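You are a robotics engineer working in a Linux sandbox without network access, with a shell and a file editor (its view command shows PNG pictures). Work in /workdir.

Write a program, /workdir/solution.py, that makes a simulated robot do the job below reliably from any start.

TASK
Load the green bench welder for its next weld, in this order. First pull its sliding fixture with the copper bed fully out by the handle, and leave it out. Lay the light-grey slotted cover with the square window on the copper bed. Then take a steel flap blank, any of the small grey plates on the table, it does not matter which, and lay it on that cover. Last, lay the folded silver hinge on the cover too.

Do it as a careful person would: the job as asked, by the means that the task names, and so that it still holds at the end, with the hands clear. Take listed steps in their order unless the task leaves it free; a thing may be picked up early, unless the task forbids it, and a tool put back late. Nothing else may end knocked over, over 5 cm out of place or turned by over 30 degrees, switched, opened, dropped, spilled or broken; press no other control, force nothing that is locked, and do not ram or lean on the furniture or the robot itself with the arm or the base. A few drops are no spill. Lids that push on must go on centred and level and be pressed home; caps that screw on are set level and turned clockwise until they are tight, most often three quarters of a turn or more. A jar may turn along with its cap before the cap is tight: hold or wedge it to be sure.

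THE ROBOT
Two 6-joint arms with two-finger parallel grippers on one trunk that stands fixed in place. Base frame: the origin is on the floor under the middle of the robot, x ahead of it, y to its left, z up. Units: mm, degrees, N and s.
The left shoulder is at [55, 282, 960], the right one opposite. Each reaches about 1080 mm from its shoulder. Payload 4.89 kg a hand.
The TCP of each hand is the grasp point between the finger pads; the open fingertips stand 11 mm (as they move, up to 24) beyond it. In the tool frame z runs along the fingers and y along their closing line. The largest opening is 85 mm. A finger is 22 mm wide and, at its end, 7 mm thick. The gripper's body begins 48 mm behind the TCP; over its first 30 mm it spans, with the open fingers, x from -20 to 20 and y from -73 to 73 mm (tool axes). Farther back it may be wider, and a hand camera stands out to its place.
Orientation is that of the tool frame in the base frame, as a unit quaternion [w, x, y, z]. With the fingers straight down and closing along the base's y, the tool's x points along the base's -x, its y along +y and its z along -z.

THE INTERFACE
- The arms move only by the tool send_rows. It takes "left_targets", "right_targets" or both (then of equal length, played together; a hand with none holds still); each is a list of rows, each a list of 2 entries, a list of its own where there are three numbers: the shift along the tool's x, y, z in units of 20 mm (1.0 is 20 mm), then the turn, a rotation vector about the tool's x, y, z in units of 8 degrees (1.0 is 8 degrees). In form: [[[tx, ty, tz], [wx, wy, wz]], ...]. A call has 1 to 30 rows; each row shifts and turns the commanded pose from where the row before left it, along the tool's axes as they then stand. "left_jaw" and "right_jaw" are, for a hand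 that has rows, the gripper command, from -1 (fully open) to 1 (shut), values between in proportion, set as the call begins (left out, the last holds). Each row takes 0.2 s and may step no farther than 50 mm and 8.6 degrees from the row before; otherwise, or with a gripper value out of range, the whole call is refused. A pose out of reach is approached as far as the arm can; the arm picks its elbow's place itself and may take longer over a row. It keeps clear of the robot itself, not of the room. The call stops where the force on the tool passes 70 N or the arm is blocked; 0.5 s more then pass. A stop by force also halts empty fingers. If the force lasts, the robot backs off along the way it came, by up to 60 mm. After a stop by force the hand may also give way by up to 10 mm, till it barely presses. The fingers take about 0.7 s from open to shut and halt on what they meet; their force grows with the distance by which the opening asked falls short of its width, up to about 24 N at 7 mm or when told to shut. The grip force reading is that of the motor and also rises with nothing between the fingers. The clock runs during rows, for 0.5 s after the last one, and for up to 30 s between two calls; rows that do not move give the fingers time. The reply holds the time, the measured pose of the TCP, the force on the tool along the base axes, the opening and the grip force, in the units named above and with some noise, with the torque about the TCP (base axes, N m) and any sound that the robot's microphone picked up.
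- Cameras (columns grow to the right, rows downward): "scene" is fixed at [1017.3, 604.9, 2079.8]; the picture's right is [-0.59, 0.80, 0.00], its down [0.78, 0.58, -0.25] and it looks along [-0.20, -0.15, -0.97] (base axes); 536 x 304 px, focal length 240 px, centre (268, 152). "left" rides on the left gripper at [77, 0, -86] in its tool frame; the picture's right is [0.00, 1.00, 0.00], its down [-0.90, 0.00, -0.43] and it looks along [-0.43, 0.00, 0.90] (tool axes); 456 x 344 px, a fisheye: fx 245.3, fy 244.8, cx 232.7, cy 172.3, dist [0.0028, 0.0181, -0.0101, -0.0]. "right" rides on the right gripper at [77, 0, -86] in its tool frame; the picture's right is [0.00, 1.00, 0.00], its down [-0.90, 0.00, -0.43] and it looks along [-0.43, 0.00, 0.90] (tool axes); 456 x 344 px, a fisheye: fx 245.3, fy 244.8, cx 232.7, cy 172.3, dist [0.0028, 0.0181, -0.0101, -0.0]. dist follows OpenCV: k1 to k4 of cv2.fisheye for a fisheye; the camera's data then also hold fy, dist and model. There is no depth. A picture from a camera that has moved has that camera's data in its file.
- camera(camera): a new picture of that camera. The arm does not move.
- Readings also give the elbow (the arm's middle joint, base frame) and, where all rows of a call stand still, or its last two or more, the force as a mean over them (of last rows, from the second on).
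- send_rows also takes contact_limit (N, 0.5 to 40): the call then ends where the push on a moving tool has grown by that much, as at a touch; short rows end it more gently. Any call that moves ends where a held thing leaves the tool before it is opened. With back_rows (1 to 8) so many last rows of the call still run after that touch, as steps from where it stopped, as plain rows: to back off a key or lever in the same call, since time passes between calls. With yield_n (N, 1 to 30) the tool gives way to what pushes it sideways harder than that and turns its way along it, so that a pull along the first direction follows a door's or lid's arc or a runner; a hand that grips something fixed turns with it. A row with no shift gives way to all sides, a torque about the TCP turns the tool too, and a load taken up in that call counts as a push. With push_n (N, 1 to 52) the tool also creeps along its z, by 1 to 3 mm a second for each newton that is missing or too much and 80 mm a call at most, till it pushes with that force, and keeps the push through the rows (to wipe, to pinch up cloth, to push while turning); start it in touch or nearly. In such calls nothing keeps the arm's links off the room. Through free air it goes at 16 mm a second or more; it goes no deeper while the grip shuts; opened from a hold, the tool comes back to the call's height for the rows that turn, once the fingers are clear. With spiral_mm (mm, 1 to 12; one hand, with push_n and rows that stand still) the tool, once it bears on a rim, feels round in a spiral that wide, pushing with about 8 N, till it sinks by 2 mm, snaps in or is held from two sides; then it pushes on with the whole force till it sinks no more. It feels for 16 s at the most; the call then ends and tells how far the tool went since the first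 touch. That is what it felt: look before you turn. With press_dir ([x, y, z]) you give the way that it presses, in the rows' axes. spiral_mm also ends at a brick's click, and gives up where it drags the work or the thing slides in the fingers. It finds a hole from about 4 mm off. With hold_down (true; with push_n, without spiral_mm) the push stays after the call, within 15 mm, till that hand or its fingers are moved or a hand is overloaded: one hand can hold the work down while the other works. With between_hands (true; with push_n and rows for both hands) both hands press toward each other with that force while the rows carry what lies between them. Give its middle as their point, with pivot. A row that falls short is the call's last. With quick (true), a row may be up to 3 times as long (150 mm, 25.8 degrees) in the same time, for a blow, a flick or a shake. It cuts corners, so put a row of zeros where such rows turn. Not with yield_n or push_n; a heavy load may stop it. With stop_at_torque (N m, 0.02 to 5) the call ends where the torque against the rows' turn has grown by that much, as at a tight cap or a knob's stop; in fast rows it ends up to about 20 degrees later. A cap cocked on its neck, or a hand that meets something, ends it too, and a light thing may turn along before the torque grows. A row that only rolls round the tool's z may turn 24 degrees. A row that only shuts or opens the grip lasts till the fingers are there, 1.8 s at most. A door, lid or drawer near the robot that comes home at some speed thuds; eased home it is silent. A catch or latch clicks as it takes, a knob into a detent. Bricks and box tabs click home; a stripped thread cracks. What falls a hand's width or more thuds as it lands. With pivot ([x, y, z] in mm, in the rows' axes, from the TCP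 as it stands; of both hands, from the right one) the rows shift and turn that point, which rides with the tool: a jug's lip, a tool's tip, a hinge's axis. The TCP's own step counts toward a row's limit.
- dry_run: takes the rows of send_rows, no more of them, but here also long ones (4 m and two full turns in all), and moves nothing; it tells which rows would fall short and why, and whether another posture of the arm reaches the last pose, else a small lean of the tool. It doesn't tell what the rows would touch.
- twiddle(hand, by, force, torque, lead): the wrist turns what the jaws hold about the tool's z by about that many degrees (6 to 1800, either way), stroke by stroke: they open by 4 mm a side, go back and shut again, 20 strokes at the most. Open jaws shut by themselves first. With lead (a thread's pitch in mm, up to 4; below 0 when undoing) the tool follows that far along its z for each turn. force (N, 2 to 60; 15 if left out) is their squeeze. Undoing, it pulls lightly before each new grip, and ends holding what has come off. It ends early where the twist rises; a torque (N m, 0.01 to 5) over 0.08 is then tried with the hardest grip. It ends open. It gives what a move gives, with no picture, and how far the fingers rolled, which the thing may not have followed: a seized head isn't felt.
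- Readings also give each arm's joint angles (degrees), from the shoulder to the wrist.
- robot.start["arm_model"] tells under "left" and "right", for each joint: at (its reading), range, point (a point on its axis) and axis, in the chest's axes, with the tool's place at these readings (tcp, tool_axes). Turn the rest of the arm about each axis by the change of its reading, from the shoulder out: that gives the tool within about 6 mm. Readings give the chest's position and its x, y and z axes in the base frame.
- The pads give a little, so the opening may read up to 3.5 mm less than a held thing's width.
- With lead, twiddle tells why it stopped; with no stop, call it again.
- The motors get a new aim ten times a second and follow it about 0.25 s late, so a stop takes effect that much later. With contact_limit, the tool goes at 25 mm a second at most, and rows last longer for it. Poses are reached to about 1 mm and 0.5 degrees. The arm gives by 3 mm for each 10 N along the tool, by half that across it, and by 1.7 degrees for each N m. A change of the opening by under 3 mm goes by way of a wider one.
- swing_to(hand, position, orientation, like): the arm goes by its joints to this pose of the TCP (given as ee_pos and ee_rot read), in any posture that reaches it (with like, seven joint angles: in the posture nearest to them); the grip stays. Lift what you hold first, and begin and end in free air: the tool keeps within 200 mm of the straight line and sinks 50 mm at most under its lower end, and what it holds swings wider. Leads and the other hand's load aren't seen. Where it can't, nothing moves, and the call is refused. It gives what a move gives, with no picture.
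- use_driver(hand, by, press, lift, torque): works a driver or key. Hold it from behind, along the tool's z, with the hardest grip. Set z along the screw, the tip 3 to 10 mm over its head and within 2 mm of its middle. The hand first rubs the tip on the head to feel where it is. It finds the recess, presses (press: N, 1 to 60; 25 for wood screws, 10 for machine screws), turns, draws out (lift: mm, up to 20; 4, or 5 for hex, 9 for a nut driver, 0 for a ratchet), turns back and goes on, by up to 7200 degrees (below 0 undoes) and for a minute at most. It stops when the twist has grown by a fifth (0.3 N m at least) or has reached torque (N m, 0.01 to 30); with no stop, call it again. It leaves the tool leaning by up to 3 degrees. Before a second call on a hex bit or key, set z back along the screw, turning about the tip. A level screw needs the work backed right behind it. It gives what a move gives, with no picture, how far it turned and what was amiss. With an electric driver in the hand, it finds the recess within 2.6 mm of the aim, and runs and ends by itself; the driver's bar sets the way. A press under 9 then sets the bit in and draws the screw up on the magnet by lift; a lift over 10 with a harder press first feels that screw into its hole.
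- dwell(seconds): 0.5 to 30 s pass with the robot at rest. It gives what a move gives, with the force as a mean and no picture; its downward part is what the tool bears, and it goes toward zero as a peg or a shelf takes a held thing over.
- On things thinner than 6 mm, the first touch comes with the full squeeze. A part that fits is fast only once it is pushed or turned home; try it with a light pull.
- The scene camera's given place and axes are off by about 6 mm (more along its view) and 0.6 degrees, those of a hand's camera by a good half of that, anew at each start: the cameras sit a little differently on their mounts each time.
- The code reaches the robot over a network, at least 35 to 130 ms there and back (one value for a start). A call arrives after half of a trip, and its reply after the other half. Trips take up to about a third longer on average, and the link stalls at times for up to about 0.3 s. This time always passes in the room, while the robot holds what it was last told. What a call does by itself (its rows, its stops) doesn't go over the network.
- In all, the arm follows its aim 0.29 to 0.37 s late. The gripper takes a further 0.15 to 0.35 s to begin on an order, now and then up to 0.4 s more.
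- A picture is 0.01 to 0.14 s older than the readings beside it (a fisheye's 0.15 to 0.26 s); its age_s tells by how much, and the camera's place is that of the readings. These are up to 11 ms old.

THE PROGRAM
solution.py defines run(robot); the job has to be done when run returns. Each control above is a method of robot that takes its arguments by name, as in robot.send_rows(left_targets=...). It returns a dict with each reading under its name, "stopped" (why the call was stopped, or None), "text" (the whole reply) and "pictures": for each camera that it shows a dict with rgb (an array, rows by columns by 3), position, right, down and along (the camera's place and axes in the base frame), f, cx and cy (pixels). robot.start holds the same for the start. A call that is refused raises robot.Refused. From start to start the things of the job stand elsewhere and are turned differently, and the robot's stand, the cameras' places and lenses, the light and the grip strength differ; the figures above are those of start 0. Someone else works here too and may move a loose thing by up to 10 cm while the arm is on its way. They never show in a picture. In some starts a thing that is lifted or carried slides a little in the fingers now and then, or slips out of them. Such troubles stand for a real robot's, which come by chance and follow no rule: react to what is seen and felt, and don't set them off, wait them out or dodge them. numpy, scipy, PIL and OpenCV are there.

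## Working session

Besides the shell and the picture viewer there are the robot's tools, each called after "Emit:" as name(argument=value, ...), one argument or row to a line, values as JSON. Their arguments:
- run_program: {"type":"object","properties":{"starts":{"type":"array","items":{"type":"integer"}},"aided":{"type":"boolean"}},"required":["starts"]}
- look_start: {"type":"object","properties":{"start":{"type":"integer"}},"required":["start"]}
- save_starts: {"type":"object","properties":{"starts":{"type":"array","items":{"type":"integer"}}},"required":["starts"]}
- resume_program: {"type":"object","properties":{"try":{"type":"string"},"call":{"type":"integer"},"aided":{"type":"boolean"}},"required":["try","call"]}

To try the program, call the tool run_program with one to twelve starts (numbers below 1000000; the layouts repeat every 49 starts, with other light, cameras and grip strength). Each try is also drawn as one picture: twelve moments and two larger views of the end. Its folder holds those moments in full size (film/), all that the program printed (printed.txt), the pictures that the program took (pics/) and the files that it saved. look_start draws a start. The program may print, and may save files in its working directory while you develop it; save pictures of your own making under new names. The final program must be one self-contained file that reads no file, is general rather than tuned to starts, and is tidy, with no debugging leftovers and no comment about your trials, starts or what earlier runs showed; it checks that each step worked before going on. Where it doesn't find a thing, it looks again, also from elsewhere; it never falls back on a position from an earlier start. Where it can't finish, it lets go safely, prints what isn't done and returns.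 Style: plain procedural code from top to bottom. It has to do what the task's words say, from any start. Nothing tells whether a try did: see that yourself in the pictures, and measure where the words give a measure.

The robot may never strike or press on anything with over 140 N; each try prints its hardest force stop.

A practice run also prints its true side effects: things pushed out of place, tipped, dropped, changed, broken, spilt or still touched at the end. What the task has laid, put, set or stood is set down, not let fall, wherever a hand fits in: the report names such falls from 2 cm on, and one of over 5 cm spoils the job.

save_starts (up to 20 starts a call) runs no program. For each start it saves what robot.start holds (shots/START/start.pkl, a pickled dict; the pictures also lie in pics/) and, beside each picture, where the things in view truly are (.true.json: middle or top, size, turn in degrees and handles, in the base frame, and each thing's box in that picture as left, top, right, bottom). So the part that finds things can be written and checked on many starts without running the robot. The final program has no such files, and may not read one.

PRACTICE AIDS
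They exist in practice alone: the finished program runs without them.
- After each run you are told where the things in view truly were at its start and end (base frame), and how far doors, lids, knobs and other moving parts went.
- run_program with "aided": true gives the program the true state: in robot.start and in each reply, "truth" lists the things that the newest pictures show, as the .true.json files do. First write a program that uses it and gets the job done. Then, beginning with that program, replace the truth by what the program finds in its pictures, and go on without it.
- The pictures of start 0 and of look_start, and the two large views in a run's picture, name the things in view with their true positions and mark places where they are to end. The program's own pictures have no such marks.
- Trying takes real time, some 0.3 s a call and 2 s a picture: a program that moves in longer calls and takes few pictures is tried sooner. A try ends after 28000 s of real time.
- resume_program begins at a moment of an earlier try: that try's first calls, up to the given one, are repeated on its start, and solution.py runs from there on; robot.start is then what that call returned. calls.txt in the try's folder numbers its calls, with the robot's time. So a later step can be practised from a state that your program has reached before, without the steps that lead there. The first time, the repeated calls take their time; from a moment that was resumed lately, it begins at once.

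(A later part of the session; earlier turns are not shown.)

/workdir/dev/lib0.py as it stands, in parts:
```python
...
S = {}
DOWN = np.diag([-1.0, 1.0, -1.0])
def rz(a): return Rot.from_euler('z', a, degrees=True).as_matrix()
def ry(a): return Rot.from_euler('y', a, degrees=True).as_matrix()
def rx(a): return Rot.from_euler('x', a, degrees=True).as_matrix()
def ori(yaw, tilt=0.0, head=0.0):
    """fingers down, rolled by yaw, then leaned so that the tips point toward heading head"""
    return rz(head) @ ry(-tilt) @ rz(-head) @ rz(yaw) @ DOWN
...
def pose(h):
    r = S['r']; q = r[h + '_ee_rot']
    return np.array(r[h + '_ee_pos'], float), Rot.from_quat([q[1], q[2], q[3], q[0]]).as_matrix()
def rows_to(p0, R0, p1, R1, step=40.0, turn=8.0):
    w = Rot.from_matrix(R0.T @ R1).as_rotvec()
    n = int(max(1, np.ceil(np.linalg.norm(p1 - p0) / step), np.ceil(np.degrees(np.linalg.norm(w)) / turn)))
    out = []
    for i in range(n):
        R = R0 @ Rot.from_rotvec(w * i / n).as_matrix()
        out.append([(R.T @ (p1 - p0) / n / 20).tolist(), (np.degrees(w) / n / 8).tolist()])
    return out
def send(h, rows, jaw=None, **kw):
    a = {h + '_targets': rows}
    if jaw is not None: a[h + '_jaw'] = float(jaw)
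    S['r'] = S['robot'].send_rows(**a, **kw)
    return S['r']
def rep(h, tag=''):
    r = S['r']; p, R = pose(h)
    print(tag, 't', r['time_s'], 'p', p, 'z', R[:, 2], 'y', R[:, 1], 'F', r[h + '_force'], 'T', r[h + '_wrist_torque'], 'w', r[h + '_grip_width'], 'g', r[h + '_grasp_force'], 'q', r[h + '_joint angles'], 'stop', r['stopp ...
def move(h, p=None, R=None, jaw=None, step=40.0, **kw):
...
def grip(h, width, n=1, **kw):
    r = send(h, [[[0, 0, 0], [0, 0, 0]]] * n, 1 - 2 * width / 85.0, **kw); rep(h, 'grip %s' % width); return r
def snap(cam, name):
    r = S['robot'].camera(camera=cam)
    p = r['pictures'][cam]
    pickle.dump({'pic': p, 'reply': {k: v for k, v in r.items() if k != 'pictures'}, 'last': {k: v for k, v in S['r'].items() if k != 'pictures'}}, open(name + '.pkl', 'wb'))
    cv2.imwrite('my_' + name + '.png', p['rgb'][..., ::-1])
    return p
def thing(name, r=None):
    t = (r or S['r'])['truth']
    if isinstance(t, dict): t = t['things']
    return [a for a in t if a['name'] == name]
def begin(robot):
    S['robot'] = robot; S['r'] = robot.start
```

View /workdir/dev/a.png

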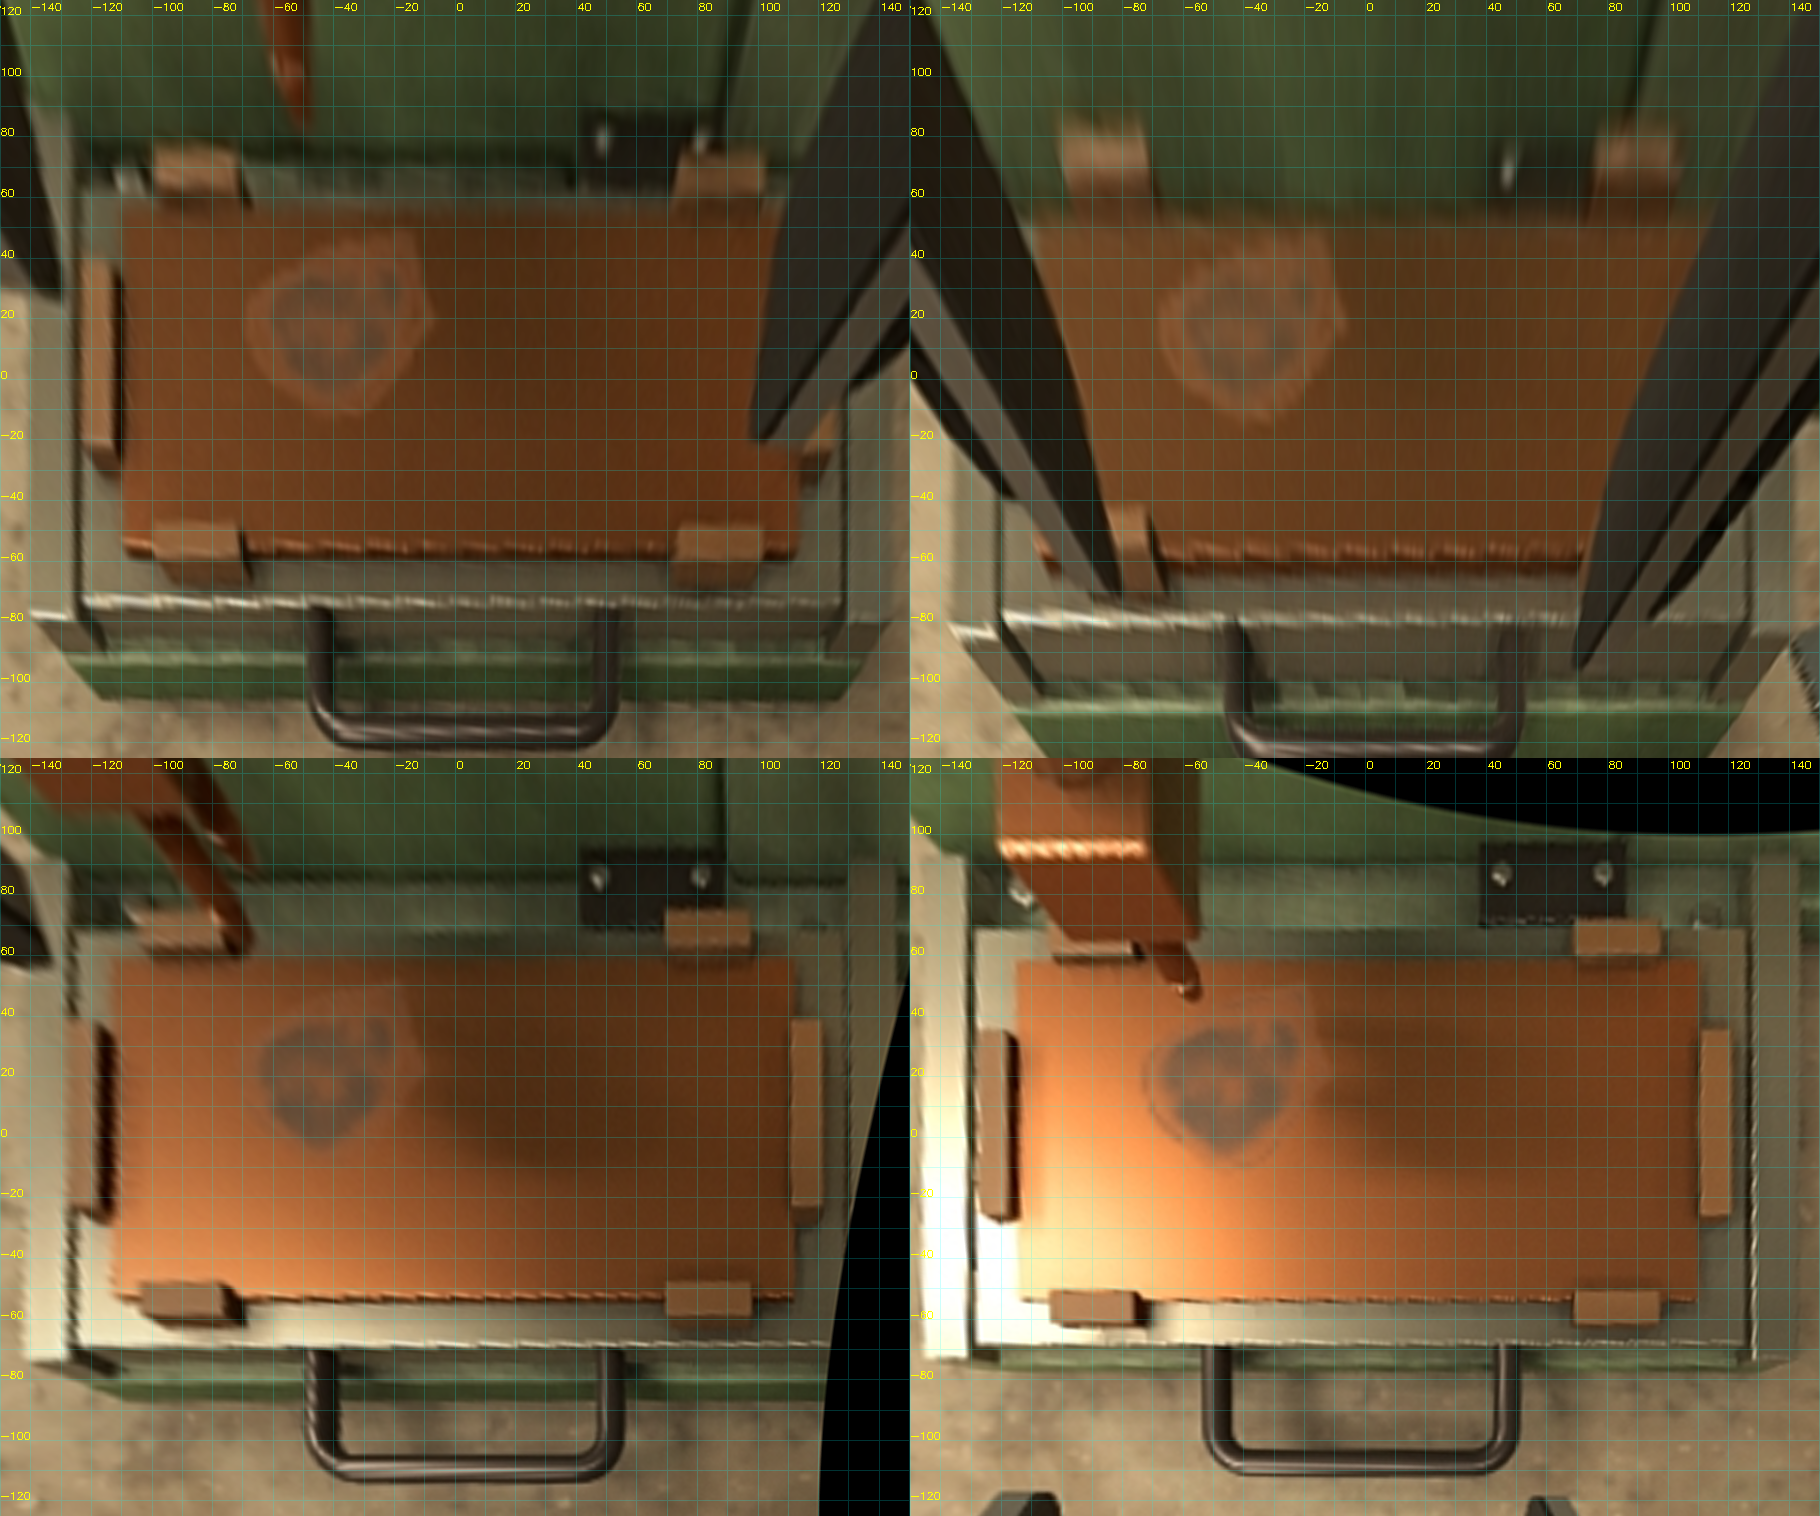

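View /workdir/dev/b.png

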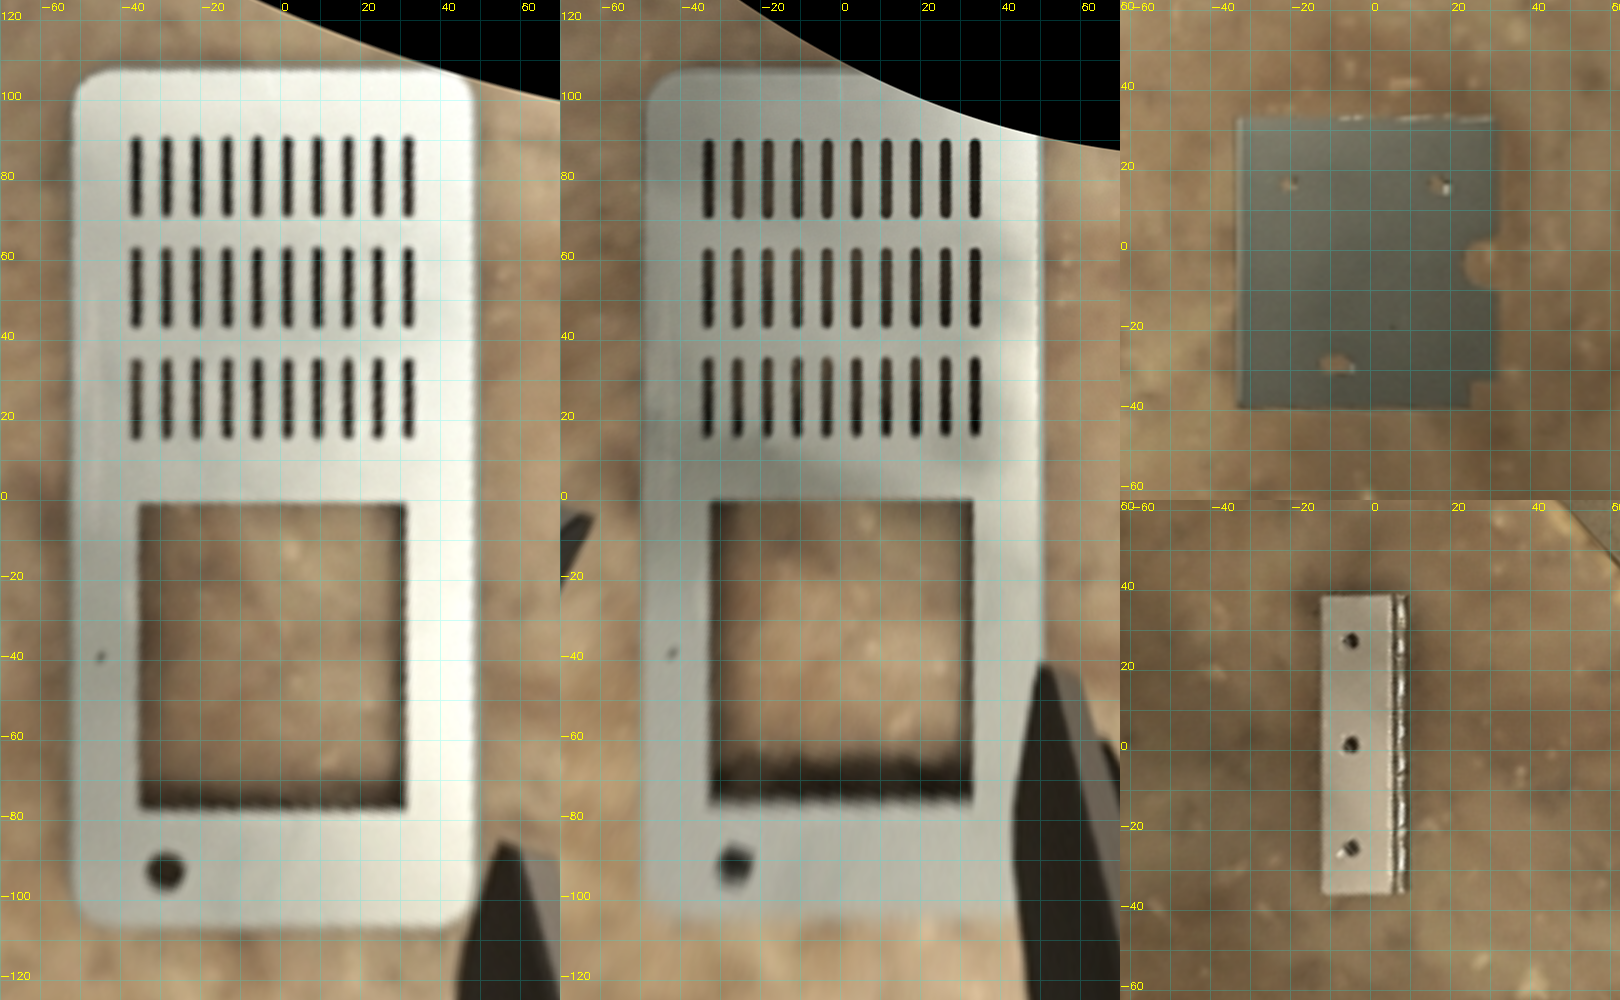

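```bash
cd /workdir; cat > dev/e2.py <<'E'
def run(robot):
    begin(robot)
    h='right'
    cp,cR=pose(h)
    for p,R in [([700,-170,860],ori(0)),([680,-55,820],ori(0)),([680,-55,900],ori(0)),([900,0,900],ori(0,25,20)),([900,5,840],ori(0,30,10)),([850,-20,930],ori(90,20,20)),([851,-20,930],ori(90,20,20)),([851,-19,930],ori(90,20,20)),([851,-19,929],ori(90.5,20,20)),([851,-19,929],ori(90.5,20,20))]:
        p=np.array(p,float)
        send(h,rows_to(cp,cR,p,R)); cp,cR=p,R
        def e():
            a,A=pose(h); return a-cp, np.degrees(Rot.from_matrix(A@cR.T).as_rotvec()), S['r']['time_s']
        print('target',p); print('   ',*e())
        for k in range(3):
            S['r']=robot.dwell(seconds=0.5); print('   ',*e())
        c=robot.camera(camera=h)['pictures'][h]; a,A=pose(h)
        print('   cam',A.T@(c['position']-a),A.T@c['along']*1000,A.T@c['right']*1000)
    a,A=pose(h)
    for p,R in [([1000,-40,790],ori(90,20,20)),([1000,-40,790],ori(90,30,20))]:
        print(robot.dry_run(right_targets=rows_to(a,A,np.array(p,float),R,4000,720)))
    # finger geometry
    move(h,[800,-250,800],ori(0))
    for w in (85,70,50,30,15,0):
        grip(h,w,3); snap(h,'w%d'%w)
        move(h,[800,-250,780]); 
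        move(h,[800,-250,750],step=2,contact_limit=4)
        S['r']=robot.dwell(seconds=0.5); rep(h,'dwell')
        move(h,[800,-250,800]); 
E
cat dev/lib0.py dev/e2.py > solution.py
```

```text
(no output)
```

Emit:
run_program(
  starts=[0],
  aided=true,
)

```text
start 0: the program ran to its end; ended at 89 s after 89 calls; force stops 0; side effects: none; picture: runs/005_start0/film.png
truly, at the start (base frame, mm): welding shuttle middle [1057.0, 10.0, 778.0], slid to 0.0 (shut 0.0, open 105.0); slotted vent cover middle [730.0, 466.0, 754.0], turned 108.0 degrees; welding nest top [1060.0, 10.0, 786.0], turned -90.0 degrees; steel flap blank middle [720.0, -170.0, 751.0], turned 0.0 degrees; butt hinge middle [666.0, -55.0, 753.0], turned 137.0 degrees; steel flap blank middle [1002.0, 934.0, 755.0], turned -73.0 degrees; steel flap blank middle [1035.0, 953.0, 755.0], turned -57.0 degrees; steel flap blank middle [1066.0, 969.0, 756.0], turned -64.0 degrees; steel flap blank middle [1165.0, 915.0, 758.0], turned -33.0 degrees; steel flap blank middle [1123.0, 807.0, 760.0], turned -71.0 degrees; steel flap blank middle [1142.0, 826.0, 761.0], turned -66.0 degrees; steel flap blank middle [1142.0, 741.0, 757.0], turned -112.0 degrees; steel flap blank middle [1146.0, 747.0, 757.0], turned -106.0 degrees; steel flap blank middle [1154.0, 764.0, 759.0], turned -107.0 degrees; steel flap blank middle [1162.0, 780.0, 759.0], turned -90.0 degrees; steel flap blank middle [1173.0, 793.0, 758.0], turned -90.0 degrees
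truly, at the end (base frame, mm): welding shuttle middle [1057.0, 10.0, 778.0], slid to 0.0 (shut 0.0, open 105.0); slotted vent cover middle [730.0, 466.0, 754.0], turned 108.0 degrees; welding nest top [1060.0, 10.0, 786.0], turned -90.0 degrees; steel flap blank middle [720.0, -170.0, 751.0], turned 0.0 degrees; butt hinge middle [666.0, -55.0, 753.0], turned 137.0 degrees; steel flap blank middle [1066.0, 969.0, 756.0], turned -64.0 degrees; steel flap blank middle [1165.0, 915.0, 758.0], turned -33.0 degrees; steel flap blank middle [1123.0, 807.0, 760.0], turned -71.0 degrees; steel flap blank middle [1142.0, 826.0, 761.0], turned -66.0 degrees; steel flap blank middle [1146.0, 747.0, 757.0], turned -106.0 degrees; steel flap blank middle [1154.0, 764.0, 759.0], turned -107.0 degrees; steel flap blank middle [1162.0, 780.0, 759.0], turned -90.0 degrees; steel flap blank middle [1173.0, 793.0, 758.0], turned -90.0 degrees; steel flap blank middle [1180.0, 808.0, 758.0], turned -109.0 degrees; steel flap blank middle [1180.0, 822.0, 759.0], turned -109.0 degrees; steel flap blank middle [1191.0, 835.0, 759.0], turned -115.0 degrees
truly, parts that move: welding shuttle slides from 0 (shut) to 105 (open) mm: 0 at the start, 0 to 0 on the way, 0 at the end
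err 1.1 t 76.1 p [ 799.  -250.4  800.1] z [-0.01 -0.   -1.  ] y [ 0.  1. -0.] F [-0.3, -0.4, -0.1] T [-0.02, 0.0, -0.01] w 30.3 g 0.1 q [2.8, 47.5, 0.0, 73.8, 120.8, 90.1, 2.8] stop None
grip 15 t 77.9 p [ 799.  -250.2  800.7] z [-0.01 -0.   -1.  ] y [ 0.  1. -0.] F [-0.2, 0.2, -0.9] T [0.0, 0.01, 0.0] w 15.2 g 0.1 q [2.8, 47.5, 0.0, 73.7, 120.7, 90.1, 2.8] stop None
move [ 800. -250.  780.] err 1.5 t 78.9 p [ 801.3 -250.8  780.1] z [-0.01 -0.   -1.  ] y [-0.  1. -0.] F [0.1, 0.1, 0.0] T [0.03, 0.01, -0.01] w 15.2 g 0.0 q [2.7, 49.3, 0.0, 73.7, 122.5, 90.1, 2.8] stop None
move [ 800. -250.  750.] err 24.2 t 80.4 p [ 800.8 -250.1  774.2] z [-0.01 -0.   -1.  ] y [-0.  1. -0.] F [-0.4, -0.6, 0.2] T [-0.01, 0.02, -0.02] w 15.2 g 0.0 q [2.8, 49.7, 0.0, 74.0, 123.2, 90.0, 2.8] stop stopped in row 5 (right hand): the force on the tool changed by as much as was asked; the commanded pose now lies on the row's line, as far along as the tool got
dwell t 81.5 p [ 800.8 -250.1  774.2] z [-0.01 -0.   -1.  ] y [ 0.  1. -0.] F [0.9, 1.0, -0.3] T [0.01, 0.01, -0.01] w 15.2 g 0.0 q [2.8, 49.7, 0.0, 74.0, 123.2, 90.1, 2.8] stop None
move [ 800. -250.  800.] err 1.8 t 82.3 p [ 800.  -250.6  798.3] z [-0.01 -0.   -1.  ] y [ 0.  1. -0.] F [0.2, -0.9, 1.1] T [0.01, 0.01, -0.03] w 15.2 g 0.0 q [2.8, 47.8, 0.0, 73.6, 120.9, 90.1, 2.8] stop None
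grip 0 t 84.0 p [ 800.  -250.5  798.5] z [-0.01 -0.   -1.  ] y [ 0.  1. -0.] F [-0.3, 0.1, 0.3] T [-0.04, -0.03, 0.0] w 0.4 g 17.7 q [2.8, 47.8, 0.0, 73.6, 120.9, 90.1, 2.8] stop None
move [ 800. -250.  780.] err 0.9 t 84.9 p [ 799.3 -249.5  779.7] z [-0.01 -0.   -1.  ] y [ 0.  1. -0.] F [0.4, 0.4, -0.1] T [-0.02, -0.01, 0.02] w 0.4 g 18.6 q [2.8, 49.2, 0.0, 74.1, 122.8, 90.1, 2.9] stop None
move [ 800. -250.  750.] err 24.0 t 86.6 p [ 801.  -249.4  774. ] z [-0.01 -0.   -1.  ] y [ 0.  1. -0.] F [-0.3, 0.1, -0.1] T [-0.01, 0.0, 0.04] w 0.4 g 18.0 q [2.8, 49.8, 0.0, 73.9, 123.2, 90.1, 2.9] stop stopped in row 6 (right hand): the force on the tool changed by as much as was asked; the commanded pose now lies on the row's line, as far along as the tool got
dwell t 87.7 p [ 801.  -249.4  774. ] z [-0.01 -0.   -1.  ] y [ 0.  1. -0.] F [-1.0, -0.3, 0.0] T [-0.02, -0.03, 0.0] w 0.4 g 17.9 q [2.8, 49.8, 0.0, 73.9, 123.2, 90.1, 2.9] stop None
move [ 800. -250.  800.] err 0.7 t 88.5 p [ 799.5 -250.3  799.6] z [-0.01 -0.   -1.  ] y [ 0.  1. -0.] F [0.1, 0.8, -0.5] T [-0.03, -0.06, 0.01] w 0.4 g 17.9 q [2.8, 47.6, 0.0, 73.7, 120.8, 90.1, 2.8] stop None
```

```bash
cd /workdir; R=runs/005_start0; head -66 $R/printed.txt | cut -c1-900; grep -E "^(dwell|grip)" $R/printed.txt | cut -c1-150
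```

```text
target [ 700. -170.  860.]
    [ 0.5 -0.5 -1.1] [0.   0.11 0.  ] 1.8
    [ 0.6 -0.2 -1.1] [0. 0. 0.] 2.8
    [ 0.6 -0.2 -1.1] [0. 0. 0.] 3.9
    [ 0.6 -0.2 -1.2] [0. 0. 0.] 5.0
   cam [ 76.3   0.2 -86.7] [-429.9   -1.7  902.8] [  -0.8 1000.     1.6]
target [680. -55. 820.]
    [ 0.2 -0.8 -0.1] [-0.11  0.    0.  ] 6.5
    [ 0.4 -1.1  0.2] [0. 0. 0.] 7.5
    [ 0.4 -1.1  0.2] [0. 0. 0.] 8.6
    [ 0.4 -1.2  0.2] [0. 0. 0.] 9.6
   cam [ 76.5   0.  -87.1] [-430.2   -1.4  902.7] [  -0.9 1000.     1.3]
target [680. -55. 900.]
    [-0.9 -3.8  0.4] [ 0.   -0.11  0.  ] 11.0
    [-0.9 -3.8  0.1] [0. 0. 0.] 12.0
    [-0.9 -3.8  0.2] [0. 0. 0.] 13.1
    [-0.9 -3.8  0.1] [0. 0. 0.] 14.1
   cam [ 76.3  -0.1 -86.8] [-430.1   -1.6  902.8] [  -1.2 1000.     1.2]
target [900.   0. 900.]
    [ 0.3 -4.2  1.8] [-0.12  0.06 -0.02] 16.1
    [ 0.2 -4.3  1.5] [-0.11 -0.19 -0.04] 17.1
    [ 0.3 -4.3  1.5] [-0.11 -0.08 -0.03] 18.2
    [ 0.3 -4.3  1.5] [-0.11 -0.08 -0.03] 19.2
   cam [ 76.38   0.06 -86.55] [-431.27   -0.77  902.15] [ -0.89 999.92   0.45]
target [900.   5. 840.]
    [-0.4 -0.8  0. ] [0.22 0.35 0.07] 20.5
    [-0.3 -1.   0.3] [0.12 0.21 0.04] 21.5
    [-0.4 -1.   0.3] [0.12 0.21 0.04] 22.6
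    [-0.4 -1.   0.3] [0.12 0.21 0.04] 23.6
   cam [ 75.83  -0.18 -86.45] [-429.35   -0.72  903.07] [ -0.26 999.99   0.54]
target [850. -20. 930.]
    [0.7 0.  0.8] [ 0.33 -0.09 -0.03] 26.7
    [1.  0.5 0.4] [ 0.27 -0.18 -0.13] 27.8
    [1.  0.5 0.4] [ 0.27 -0.18 -0.13] 28.8
    [1.  0.5 0.4] [ 0.27 -0.18 -0.13] 29.9
   cam [ 76.79  -0.66 -86.79] [-430.08    2.21  902.73] [  -0.04 1000.     -2.49]
target [851. -20. 930.]
    [ 0.4 -0.2 -0.4] [ 0.35 -0.1  -0.11] 30.8
    [ 0.4 -0.1 -0.4] [ 0.27 -0.18 -0.13] 31.9
    [ 0.4 -0.1 -0.4] [ 0.27 -0.18 -0.13] 32.9
    [ 0.4 -0.1 -0.4] [ 0.27 -0.18 -0.13] 34.0
   cam [ 77.41  -0.71 -86.64] [-429.97    2.02  902.79] [  -0.33 1000.04   -2.36]
target [851. -19. 930.]
    [-0.3 -0.3 -0.3] [ 0.27 -0.18 -0.13] 34.9
    [-0.2 -0.3 -0.3] [ 0.27 -0.18 -0.13] 36.0
    [-0.2 -0.3 -0.3] [ 0.27 -0.18 -0.13] 37.0
    [-0.2 -0.3 -0.3] [ 0.27 -0.18 -0.13] 38.1
   cam [ 77.24  -0.73 -86.4 ] [-430.19    2.09  902.68] [  0.09 999.97  -2.28]
target [851. -19. 929.]
    [-0.2 -0.2 -0.5] [ 0.09 -0.24 -0.01] 39.0
    [-0.2 -0.3 -0.4] [ 0.09 -0.4  -0.02] 40.0
    [-0.2 -0.3 -0.5] [ 0.09 -0.4  -0.02] 41.1
    [-0.2 -0.3 -0.4] [ 0.09 -0.4  -0.02] 42.1
   cam [ 76.69  -0.67 -86.57] [-428.84    1.24  903.39] [  -1.17 1000.05   -1.95]
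target [851. -19. 929.]
    [-0.2 -0.3 -0.5] [ 0.09 -0.24 -0.01] 43.0
    [-0.2 -0.3 -0.4] [ 0.09 -0.4  -0.02] 44.1
    [-0.2 -0.3 -0.4] [ 0.09 -0.4  -0.02] 45.1
    [-0.2 -0.3 -0.4] [ 0.09 -0.4  -0.02] 46.2
   cam [ 76.69  -0.67 -86.57] [-428.83    1.28  903.49] [  -1.17 1000.05   -1.95]
{'stopped': None, 'text': 'right hand would fall short: row 1 (row 1: joint 3 at its end (1 is at the shoulder); short by 18.0 mm and 0.0 degrees; no clear posture reaches the last pose from here)', 'right hand would fall short': 'row 1 (row 1: joint 3 at its end (1 is at the shoulder); short by 18.0 mm and 0.0 degrees; no clear posture reaches the last pose from here)', 'truth': [{'name': 'welding shuttle', 'centre': [1057.0, 10.0, 778.0], 'handles': [[950.0, 10.0, 777.0]], 'moves': 'slides', 'axis': [-1.0, 0.0, 0.0], 'now': 0.0, 'shut_open': [0.0, 105.0]}, {'name': 'slotted vent cover', 'centre': [730.0, 466.0, 754.0], 'size': [105.0, 220.0, 8.0], 'yaw': 108.0, 'tilt': 0, 'foot_top_z': [750.0, 758.0]}, {'name': 'welding nest', 'top': [1060.0, 10.0, 786.0], 'size': [223.0, 108.0], 'yaw': -90.0}, {'name': 'steel flap blank', 'centre': [720.0, -170.0, 751.0], 'size': [66.0, 74.0, 1.0], 'y
{'stopped': None, 'text': 'every row is in reach', 'every row is in reach': '', 'truth': [{'name': 'welding shuttle', 'centre': [1057.0, 10.0, 778.0], 'handles': [[950.0, 10.0, 777.0]], 'moves': 'slides', 'axis': [-1.0, 0.0, 0.0], 'now': 0.0, 'shut_open': [0.0, 105.0]}, {'name': 'slotted vent cover', 'centre': [730.0, 466.0, 754.0], 'size': [105.0, 220.0, 8.0], 'yaw': 108.0, 'tilt': 0, 'foot_top_z': [750.0, 758.0]}, {'name': 'welding nest', 'top': [1060.0, 10.0, 786.0], 'size': [223.0, 108.0], 'yaw': -90.0}, {'name': 'steel flap blank', 'centre': [720.0, -170.0, 751.0], 'size': [66.0, 74.0, 1.0], 'yaw':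 0.0, 'tilt': 0, 'foot_top_z': [750.0, 751.0]}, {'name': 'butt hinge', 'centre': [666.0, -55.0, 753.0], 'size': [22.0, 75.0, 5.0], 'yaw': 137.0, 'tilt': 0, 'foot_top_z': [750.0, 755.0]}, {'name': 'steel flap blank', 'centre': [1066.0, 969.0, 756.0], 'size': [66.0, 74.0, 1.0], 'yaw': -64.0,
move [ 800. -250.  800.] err 1.3 t 49.4 p [ 800.8 -249.9  801. ] z [-0.01  0.   -1.  ] y [ 0.  1. -0.] F [0.0, -0.3, 0.0] T [0.02, 0.04, -0.02] w 85.2 g 0.0 q [2.8, 47.7, 0.0, 73.2, 120.4, 90.0, 2.9] stop None
grip 85 t 50.7 p [ 800.9 -249.9  800.8] z [-0.01 -0.   -1.  ] y [-0.  1. -0.] F [0.2, 0.5, -0.4] T [-0.02, 0.02, 0.02] w 85.2 g 0.0 q [2.8, 47.8, 0.0, 73.2, 120.4, 90.0, 2.8] stop None
move [ 800. -250.  780.] err 1.5 t 51.6 p [ 798.8 -249.5  779.2] z [-0.01 -0.   -1.  ] y [-0.  1. -0.] F [0.6, 0.2, 0.3] T [0.01, -0.01, 0.02] w 85.2 g 0.0 q [2.8, 49.1, 0.0, 74.3, 122.8, 90.0, 2.9] stop None
move [ 800. -250.  750.] err 11.0 t 54.6 p [ 799.4 -250.   761. ] z [-0.01  0.   -1.  ] y [0. 1. 0.] F [0.0, 0.2, 0.4] T [0.02, -0.02, -0.02] w 85.2 g 0.4 q [2.8, 50.7, 0.0, 74.4, 124.5, 90.0, 2.8] stop stopped in row 12 (right hand): the force on the tool changed by as much as was asked; the commanded pose now lies on the row's line, as far along as the tool got
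grip 85 t 50.7 p [ 800.9 -249.9  800.8] z [-0.01 -0.   -1.  ] y [-0.  1. -0.] F [0.2, 0.5, -0.4] T [-0.02, 0.02, 0.02] w 85.2 g 0.0 q [2.8, 47.8, 0.0,
dwell t 55.7 p [ 799.4 -250.   761.1] z [-0.01  0.   -1.  ] y [0. 1. 0.] F [-0.5, -0.5, 0.7] T [0.01, 0.02, -0.02] w 85.2 g 0.1 q [2.8, 50.7, 0.0, 74.
grip 70 t 58.2 p [ 799.4 -247.7  798.5] z [-0.01 -0.   -1.  ] y [-0.  1. -0.] F [-0.1, 0.2, 0.4] T [-0.01, -0.03, 0.02] w 70.0 g 0.1 q [3.0, 47.8, 0.0
dwell t 62.8 p [ 800.5 -251.9  766.2] z [-0.01 -0.   -1.  ] y [-0.  1. -0.] F [0.7, -0.8, -0.8] T [0.01, 0.02, -0.02] w 70.5 g 0.2 q [2.6, 50.3, 0.0, 
grip 50 t 65.5 p [ 799.2 -250.3  801.4] z [-0.01 -0.   -1.  ] y [-0.  1. -0.] F [0.0, 0.0, -0.5] T [-0.02, -0.01, 0.0] w 49.7 g 0.1 q [2.8, 47.5, 0.0,
dwell t 69.1 p [ 801.1 -249.9  771. ] z [-0.01 -0.   -1.  ] y [-0.  1. -0.] F [-0.4, 0.7, -0.1] T [0.03, 0.0, -0.05] w 50.3 g 0.1 q [2.8, 50.0, 0.0, 7
grip 30 t 71.6 p [ 800.9 -251.4  800.3] z [-0.01 -0.   -1.  ] y [-0.  1. -0.] F [0.4, -0.4, -0.3] T [-0.01, 0.0, 0.02] w 30.3 g 0.1 q [2.7, 47.7, 0.0,
dwell t 75.2 p [ 799.1 -248.9  773.6] z [-0.01 -0.   -1.  ] y [-0.  1. -0.] F [0.1, 0.1, -0.3] T [-0.01, 0.0, -0.01] w 30.3 g 0.2 q [2.9, 49.6, 0.0, 7
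grip 15 t 77.9 p [ 799.  -250.2  800.7] z [-0.01 -0.   -1.  ] y [ 0.  1. -0.] F [-0.2, 0.2, -0.9] T [0.0, 0.01, 0.0] w 15.2 g 0.1 q [2.8, 47.5, 0.0, 7
dwell t 81.5 p [ 800.8 -250.1  774.2] z [-0.01 -0.   -1.  ] y [ 0.  1. -0.] F [0.9, 1.0, -0.3] T [0.01, 0.01, -0.01] w 15.2 g 0.0 q [2.8, 49.7, 0.0, 7
grip 0 t 84.0 p [ 800.  -250.5  798.5] z [-0.01 -0.   -1.  ] y [ 0.  1. -0.] F [-0.3, 0.1, 0.3] T [-0.04, -0.03, 0.0] w 0.4 g 17.7 q [2.8, 47.8, 0.0, 
dwell t 87.7 p [ 801.  -249.4  774. ] z [-0.01 -0.   -1.  ] y [ 0.  1. -0.] F [-1.0, -0.3, 0.0] T [-0.02, -0.03, 0.0] w 0.4 g 17.9 q [2.8, 49.8, 0.0, 
```

View /workdir/runs/005_start0/film.png

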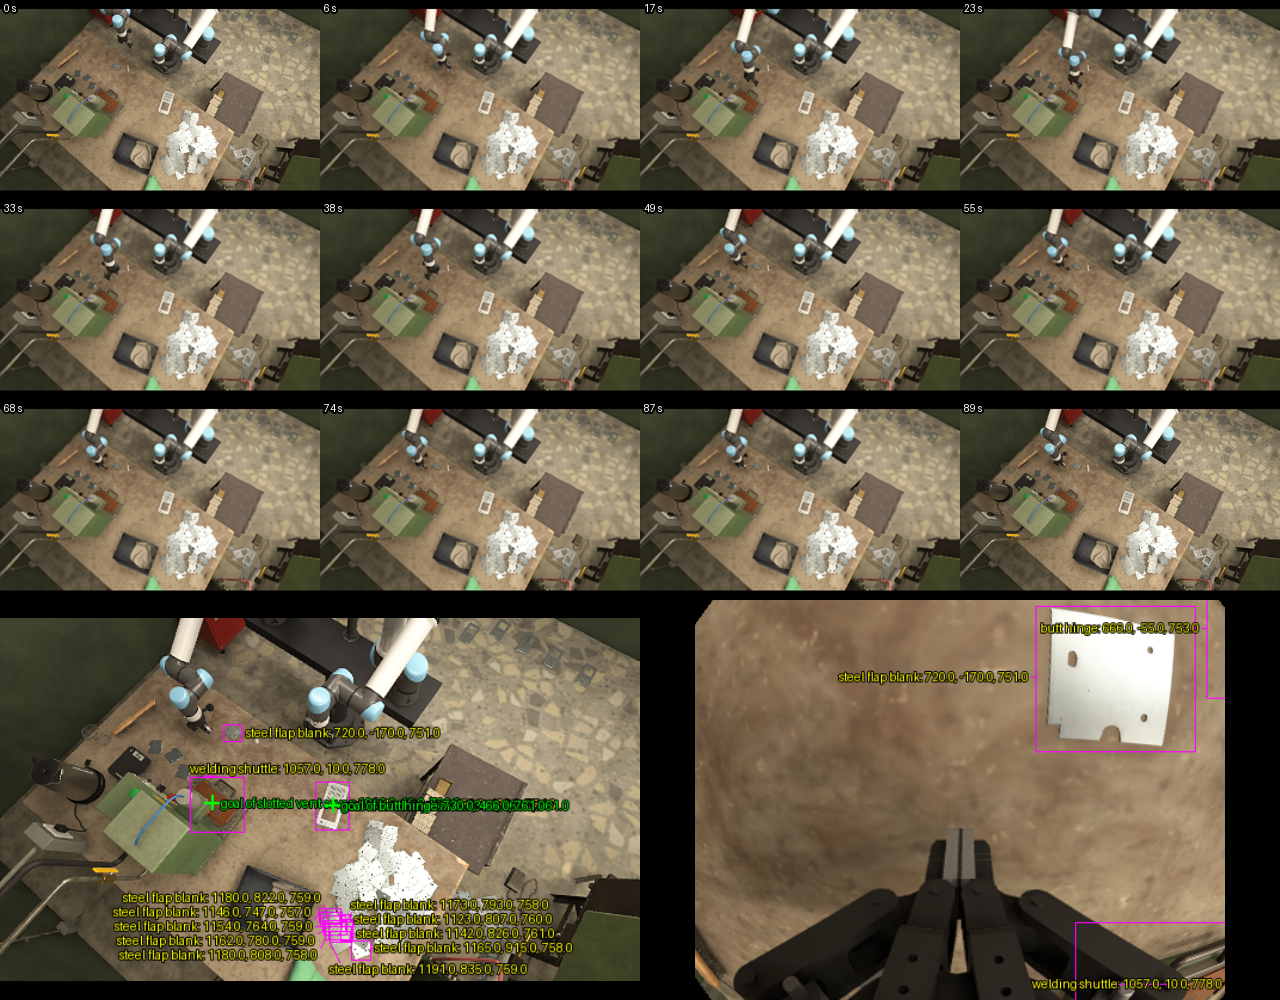

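```bash
cd /workdir; cat > dev/kin.py <<'E'
import numpy as np,pickle
from scipy.spatial.transform import Rotation as Rot
def fk(model,q):
    R=np.eye(3); t=np.zeros(3); axes=[];pts=[]
    for a,p,d in zip(np.array(model['axis']),np.array(model['point']),np.radians(np.array(q)-model['at'])):
        axes.append(R@a); pts.append(R@p+t)
        Q=Rot.from_rotvec(a*d).as_matrix()
        t=R@(p-Q@p)+t; R=R@Q
    return R@model['tcp']+t+[0,0,960], R@np.array(model['tool_axes']).T, np.array(axes), np.array(pts)+[0,0,960]
def ik(model,p,R,q=None):
    q=np.array([10,45,0,70,120,90,0.] if q is None else q)
    for it in range(60):
        p0,R0,ax,pt=fk(model,q)
        e=np.r_[p-p0,200*Rot.from_matrix(R@R0.T).as_rotvec()]
        if np.linalg.norm(e)<0.05: return q
        J=np.vstack([np.cross(ax,p0-pt).T,200*ax.T])
        d=np.degrees(J.T@np.linalg.solve(J@J.T+25*np.eye(6),e)); d*=min(1,20/np.abs(d).max())
        q=q+d; q[3]=max(q[3],2)
    return None
E
cat > dev/t2.py <<'E'
import sys; sys.path.insert(0,'dev')
from kin import *; from lib0 import *
M=pickle.load(open('shots/0/start.pkl','rb'))['arm_model']
def el(h,p,R):
    q=ik(M[h],np.array(p,float),R); return -1 if q is None else round(q[3])
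for hx,hy in [(1000,-40),(1000,-90),(950,10),(950,-40)]:
  nx=hx+5
  print('handle',hx,hy)
  print(' handle fwd',[(t,el('right',(hx,hy,780),ori(90,t,0))) for t in (20,25,30,35,40,45)])
  print(' handle rad',[(t,el('right',(hx,hy,780),ori(90,t,20))) for t in (20,25,30,35,40,45)])
  for h,s in (('right',1),('left',-1)):
   for phi in (0,15,25,35,45):
    o=[]
    for th in (0,5,10,15,20,25):
        R=ry(-th)@rx(s*phi)@rz(90*s)@DOWN
        tip=np.array([nx-43,hy+14*s,787]); o.append((th,el(h,tip-R[:,2]*24+[0,0,11*np.sin(np.radians(phi))],R)))
    print('  cover',h,'phi',phi,o)
  for name,dy,ext in (('flap',-70,15),('hinge',-12,24)):
    print(' ',name,[(t,el('right',np.array([nx,hy+dy,794+11*np.sin(np.radians(t))])-ori(0,t,0)[:,2]*ext+[11*np.cos(np.radians(t)),0,0],ori(0,t,0))) for t in (0,10,15,20,25,30,35)])
E
python3 dev/t2.py
```

```text
handle 1000 -40
 handle fwd [(20, -1), (25, -1), (30, 19), (35, 27), (40, 32), (45, 35)]
 handle rad [(20, -1), (25, 14), (30, 26), (35, 33), (40, 38), (45, 41)]
  cover right phi 0 [(0, -1), (5, -1), (10, -1), (15, -1), (20, 25), (25, 34)]
  cover right phi 15 [(0, -1), (5, -1), (10, 13), (15, 28), (20, 37), (25, 44)]
  cover right phi 25 [(0, -1), (5, -1), (10, 24), (15, 34), (20, 41), (25, 47)]
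  cover right phi 35 [(0, -1), (5, 17), (10, 29), (15, 37), (20, 43), (25, 48)]
  cover right phi 45 [(0, 6), (5, 23), (10, 31), (15, 38), (20, 43), (25, 46)]
  cover left phi 0 [(0, -1), (5, -1), (10, -1), (15, -1), (20, -1), (25, -1)]
  cover left phi 15 [(0, -1), (5, -1), (10, -1), (15, -1), (20, 17), (25, 28)]
  cover left phi 25 [(0, -1), (5, -1), (10, -1), (15, 14), (20, 26), (25, 34)]
  cover left phi 35 [(0, -1), (5, -1), (10, -1), (15, 22), (20, 30), (25, 36)]
  cover left phi 45 [(0, -1), (5, -1), (10, 14), (15, 24), (20, 31), (25, 35)]
  flap [(0, -1), (10, -1), (15, -1), (20, -1), (25, 23), (30, 32), (35, 39)]
  hinge [(0, -1), (10, -1), (15, -1), (20, -1), (25, -1), (30, 21), (35, 30)]
handle 1000 -90
 handle fwd [(20, 9), (25, 24), (30, 32), (35, 37), (40, 41), (45, 44)]
 handle rad [(20, 16), (25, 28), (30, 35), (35, 41), (40, 45), (45, 48)]
  cover right phi 0 [(0, -1), (5, -1), (10, -1), (15, 26), (20, 36), (25, 43)]
  cover right phi 15 [(0, -1), (5, 6), (10, 27), (15, 37), (20, 44), (25, 50)]
  cover right phi 25 [(0, -1), (5, 20), (10, 32), (15, 41), (20, 47), (25, 52)]
  cover right phi 35 [(0, 10), (5, 27), (10, 36), (15, 43), (20, 48), (25, 53)]
  cover right phi 45 [(0, 19), (5, 30), (10, 37), (15, 43), (20, 47), (25, 51)]
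  cover left phi 0 [(0, -1), (5, -1), (10, -1), (15, -1), (20, -1), (25, -1)]
  cover left phi 15 [(0, -1), (5, -1), (10, -1), (15, -1), (20, -1), (25, 2)]
  cover left phi 25 [(0, -1), (5, -1), (10, -1), (15, -1), (20, -1), (25, 20)]
  cover left phi 35 [(0, -1), (5, -1), (10, -1), (15, -1), (20, 16), (25, 25)]
  cover left phi 45 [(0, -1), (5, -1), (10, -1), (15, -1), (20, 17), (25, 24)]
  flap [(0, -1), (10, -1), (15, -1), (20, 21), (25, 32), (30, 40), (35, 45)]
  hinge [(0, -1), (10, -1), (15, -1), (20, -1), (25, 23), (30, 33), (35, 39)]
handle 950 10
 handle fwd [(20, 15), (25, 26), (30, 33), (35, 38), (40, 42), (45, 44)]
 handle rad [(20, 22), (25, 32), (30, 39), (35, 44), (40, 47), (45, 50)]
  cover right phi 0 [(0, -1), (5, -1), (10, 9), (15, 26), (20, 36), (25, 43)]
  cover right phi 15 [(0, -1), (5, 20), (10, 32), (15, 40), (20, 47), (25, 52)]
  cover right phi 25 [(0, 18), (5, 31), (10, 39), (15, 46), (20, 51), (25, 56)]
  cover right phi 35 [(0, 28), (5, 37), (10, 44), (15, 49), (20, 53), (25, 57)]
  cover right phi 45 [(0, 34), (5, 41), (10, 46), (15, 50), (20, 54), (25, 57)]
  cover left phi 0 [(0, -1), (5, -1), (10, 20), (15, 32), (20, 40), (25, 47)]
  cover left phi 15 [(0, -1), (5, 26), (10, 36), (15, 44), (20, 50), (25, 55)]
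  cover left phi 25 [(0, 23), (5, 34), (10, 42), (15, 49), (20, 54), (25, 58)]
  cover left phi 35 [(0, 32), (5, 40), (10, 46), (15, 51), (20, 56), (25, 59)]
  cover left phi 45 [(0, 37), (5, 43), (10, 48), (15, 52), (20, 56), (25, 59)]
  flap [(0, -1), (10, -1), (15, 16), (20, 30), (25, 38), (30, 44), (35, 49)]
  hinge [(0, -1), (10, -1), (15, -1), (20, 12), (25, 26), (30, 35), (35, 41)]
handle 950 -40
 handle fwd [(20, 31), (25, 38), (30, 43), (35, 47), (40, 50), (45, 52)]
 handle rad [(20, 34), (25, 41), (30, 47), (35, 51), (40, 54), (45, 57)]
  cover right phi 0 [(0, -1), (5, 12), (10, 29), (15, 38), (20, 46), (25, 51)]
  cover right phi 15 [(0, 19), (5, 32), (10, 41), (15, 48), (20, 54), (25, 59)]
  cover right phi 25 [(0, 29), (5, 39), (10, 46), (15, 52), (20, 57), (25, 61)]
  cover right phi 35 [(0, 36), (5, 43), (10, 49), (15, 54), (20, 59), (25, 62)]
  cover right phi 45 [(0, 40), (5, 46), (10, 51), (15, 55), (20, 59), (25, 61)]
  cover left phi 0 [(0, -1), (5, -1), (10, -1), (15, 14), (20, 28), (25, 36)]
  cover left phi 15 [(0, -1), (5, -1), (10, 25), (15, 35), (20, 42), (25, 47)]
  cover left phi 25 [(0, -1), (5, 24), (10, 34), (15, 41), (20, 47), (25, 52)]
  cover left phi 35 [(0, 22), (5, 32), (10, 39), (15, 45), (20, 50), (25, 53)]
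  cover left phi 45 [(0, 30), (5, 36), (10, 42), (15, 46), (20, 50), (25, 53)]
  flap [(0, -1), (10, 15), (15, 30), (20, 39), (25, 45), (30, 51), (35, 55)]
  hinge [(0, -1), (10, -1), (15, 15), (20, 29), (25, 38), (30, 44), (35, 49)]
```

```bash
cd /workdir; cat >> dev/lib0.py <<'E'
def tip(w): return np.sqrt(57**2-(w/2-6)**2)-32.8
def low(R,w):
    """height of the TCP over the lowest fingertip corner"""
    return tip(w)*(-R[2,2])+11*abs(R[2,0])+(w/2+6.5)*abs(R[2,1])
def truth(cam='scene'):
    r=S['robot'].camera(camera=cam)
    return r
def show(name,cams=('scene',),near=None):
    for c in cams:
        for t in thing(name,truth(c)):
            if name=='steel flap blank' and t['centre'][1]>500: continue
            print('   TRUE',t); return t
    print('   TRUE none')
def fine(h,p,R,n=4):
    for i in range(n):
        move(h,p,R)
        if np.linalg.norm(pose(h)[0]-p)<0.6: break
E
cat > dev/e3.py <<'E'
def run(robot):
    begin(robot)
    H=np.array(thing('welding shuttle')[0]['handles'][0]); cv=thing('slotted vent cover')[0]
    h='right'
    R=ori(90,35,0); p=H-R[:,2]*13
    move(h,p-R[:,2]*60+[0,0,30],R,jaw=1-2*28/85)
    move(h,p-R[:,2]*30,R); snap(h,'h0')
    move(h,p,R,step=5,contact_limit=8); snap(h,'h1')
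    grip(h,0); snap(h,'h2')
    for k in range(5):
        move(h,pose(h)[0]+[-19,0,0],step=5,contact_limit=30)
    for k in range(3):
        r=move(h,pose(h)[0]+[-7,0,0],step=2,contact_limit=12)
        if r['stopped']: break
    show('welding shuttle')
    grip(h,28)
    move(h,pose(h)[0]-R[:,2]*50)
    show('welding shuttle')
    move(h,[H[0]-80,H[1],900],ori(90,25,10)); snap(h,'out')
    move(h,[650,-400,900],ori(45))
    # cover, upright grip
    h='left'
    a=cv['yaw']; c=np.array(cv['centre']); 
    best=None
    for side in (1,-1):
        g=c+rz(a)@[43*side,-16,0]
        for roll in (-90,):
            pass
    g=c+rz(a)@[43,-16,0]
    R=ori(a-90)
    print('grasp',g,R)
    move(h,[g[0],g[1],830],R,jaw=1-2*35/85); snap(h,'c0')
    fine(h,[g[0],g[1],790],R)
    move(h,[g[0],g[1],765],R,step=2,contact_limit=4); snap(h,'c1')
    move(h,pose(h)[0]+[0,0,1.5]); 
    grip(h,0); snap(h,'c2'); show('slotted vent cover')
    move(h,pose(h)[0]+[0,0,20],step=5); snap(h,'c3'); show('slotted vent cover',(h,))
    S['r']=robot.dwell(seconds=3); rep(h); show('slotted vent cover',(h,))
    st=np.array([H[0]-230,H[1]+40,0])+rz(180)@[43,-16,0]
    move(h,[st[0],st[1],pose(h)[0][2]],ori(90),step=20); snap(h,'c4'); show('slotted vent cover',(h,))
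    move(h,[st[0],st[1],765],step=2,contact_limit=3); show('slotted vent cover',(h,))
    grip(h,35); move(h,pose(h)[0]+[0,0,60]); show('slotted vent cover',(h,))
    move(h,[650,350,900],ori(0))
    cv=show('slotted vent cover')
    h='right'
    a=cv['yaw']; c=np.array(cv['centre']); g=c+rz(a)@[43,-20,0]
    R=rz(a-180)@ry(-10)@rx(25)@rz(90)@DOWN
    w=35
    tipc=np.array([g[0],g[1],750+11*np.sin(np.radians(25))+3])
    p=tipc-R[:,2]*24
    move(h,p+[0,0,70],R,jaw=1-2*w/85); fine(h,p+[0,0,18],R); snap(h,'d0')
    move(h,p+[0,0,-8],R,step=2,contact_limit=4); snap(h,'d1')
    grip(h,0); snap(h,'d2'); show('slotted vent cover',(h,))
    move(h,pose(h)[0]+[0,0,20],step=5); snap(h,'d3'); show('slotted vent cover',(h,))
    S['r']=robot.dwell(seconds=3); rep(h); show('slotted vent cover',(h,))
E
cat dev/lib0.py dev/e3.py > solution.py
```

```text
(no output)
```

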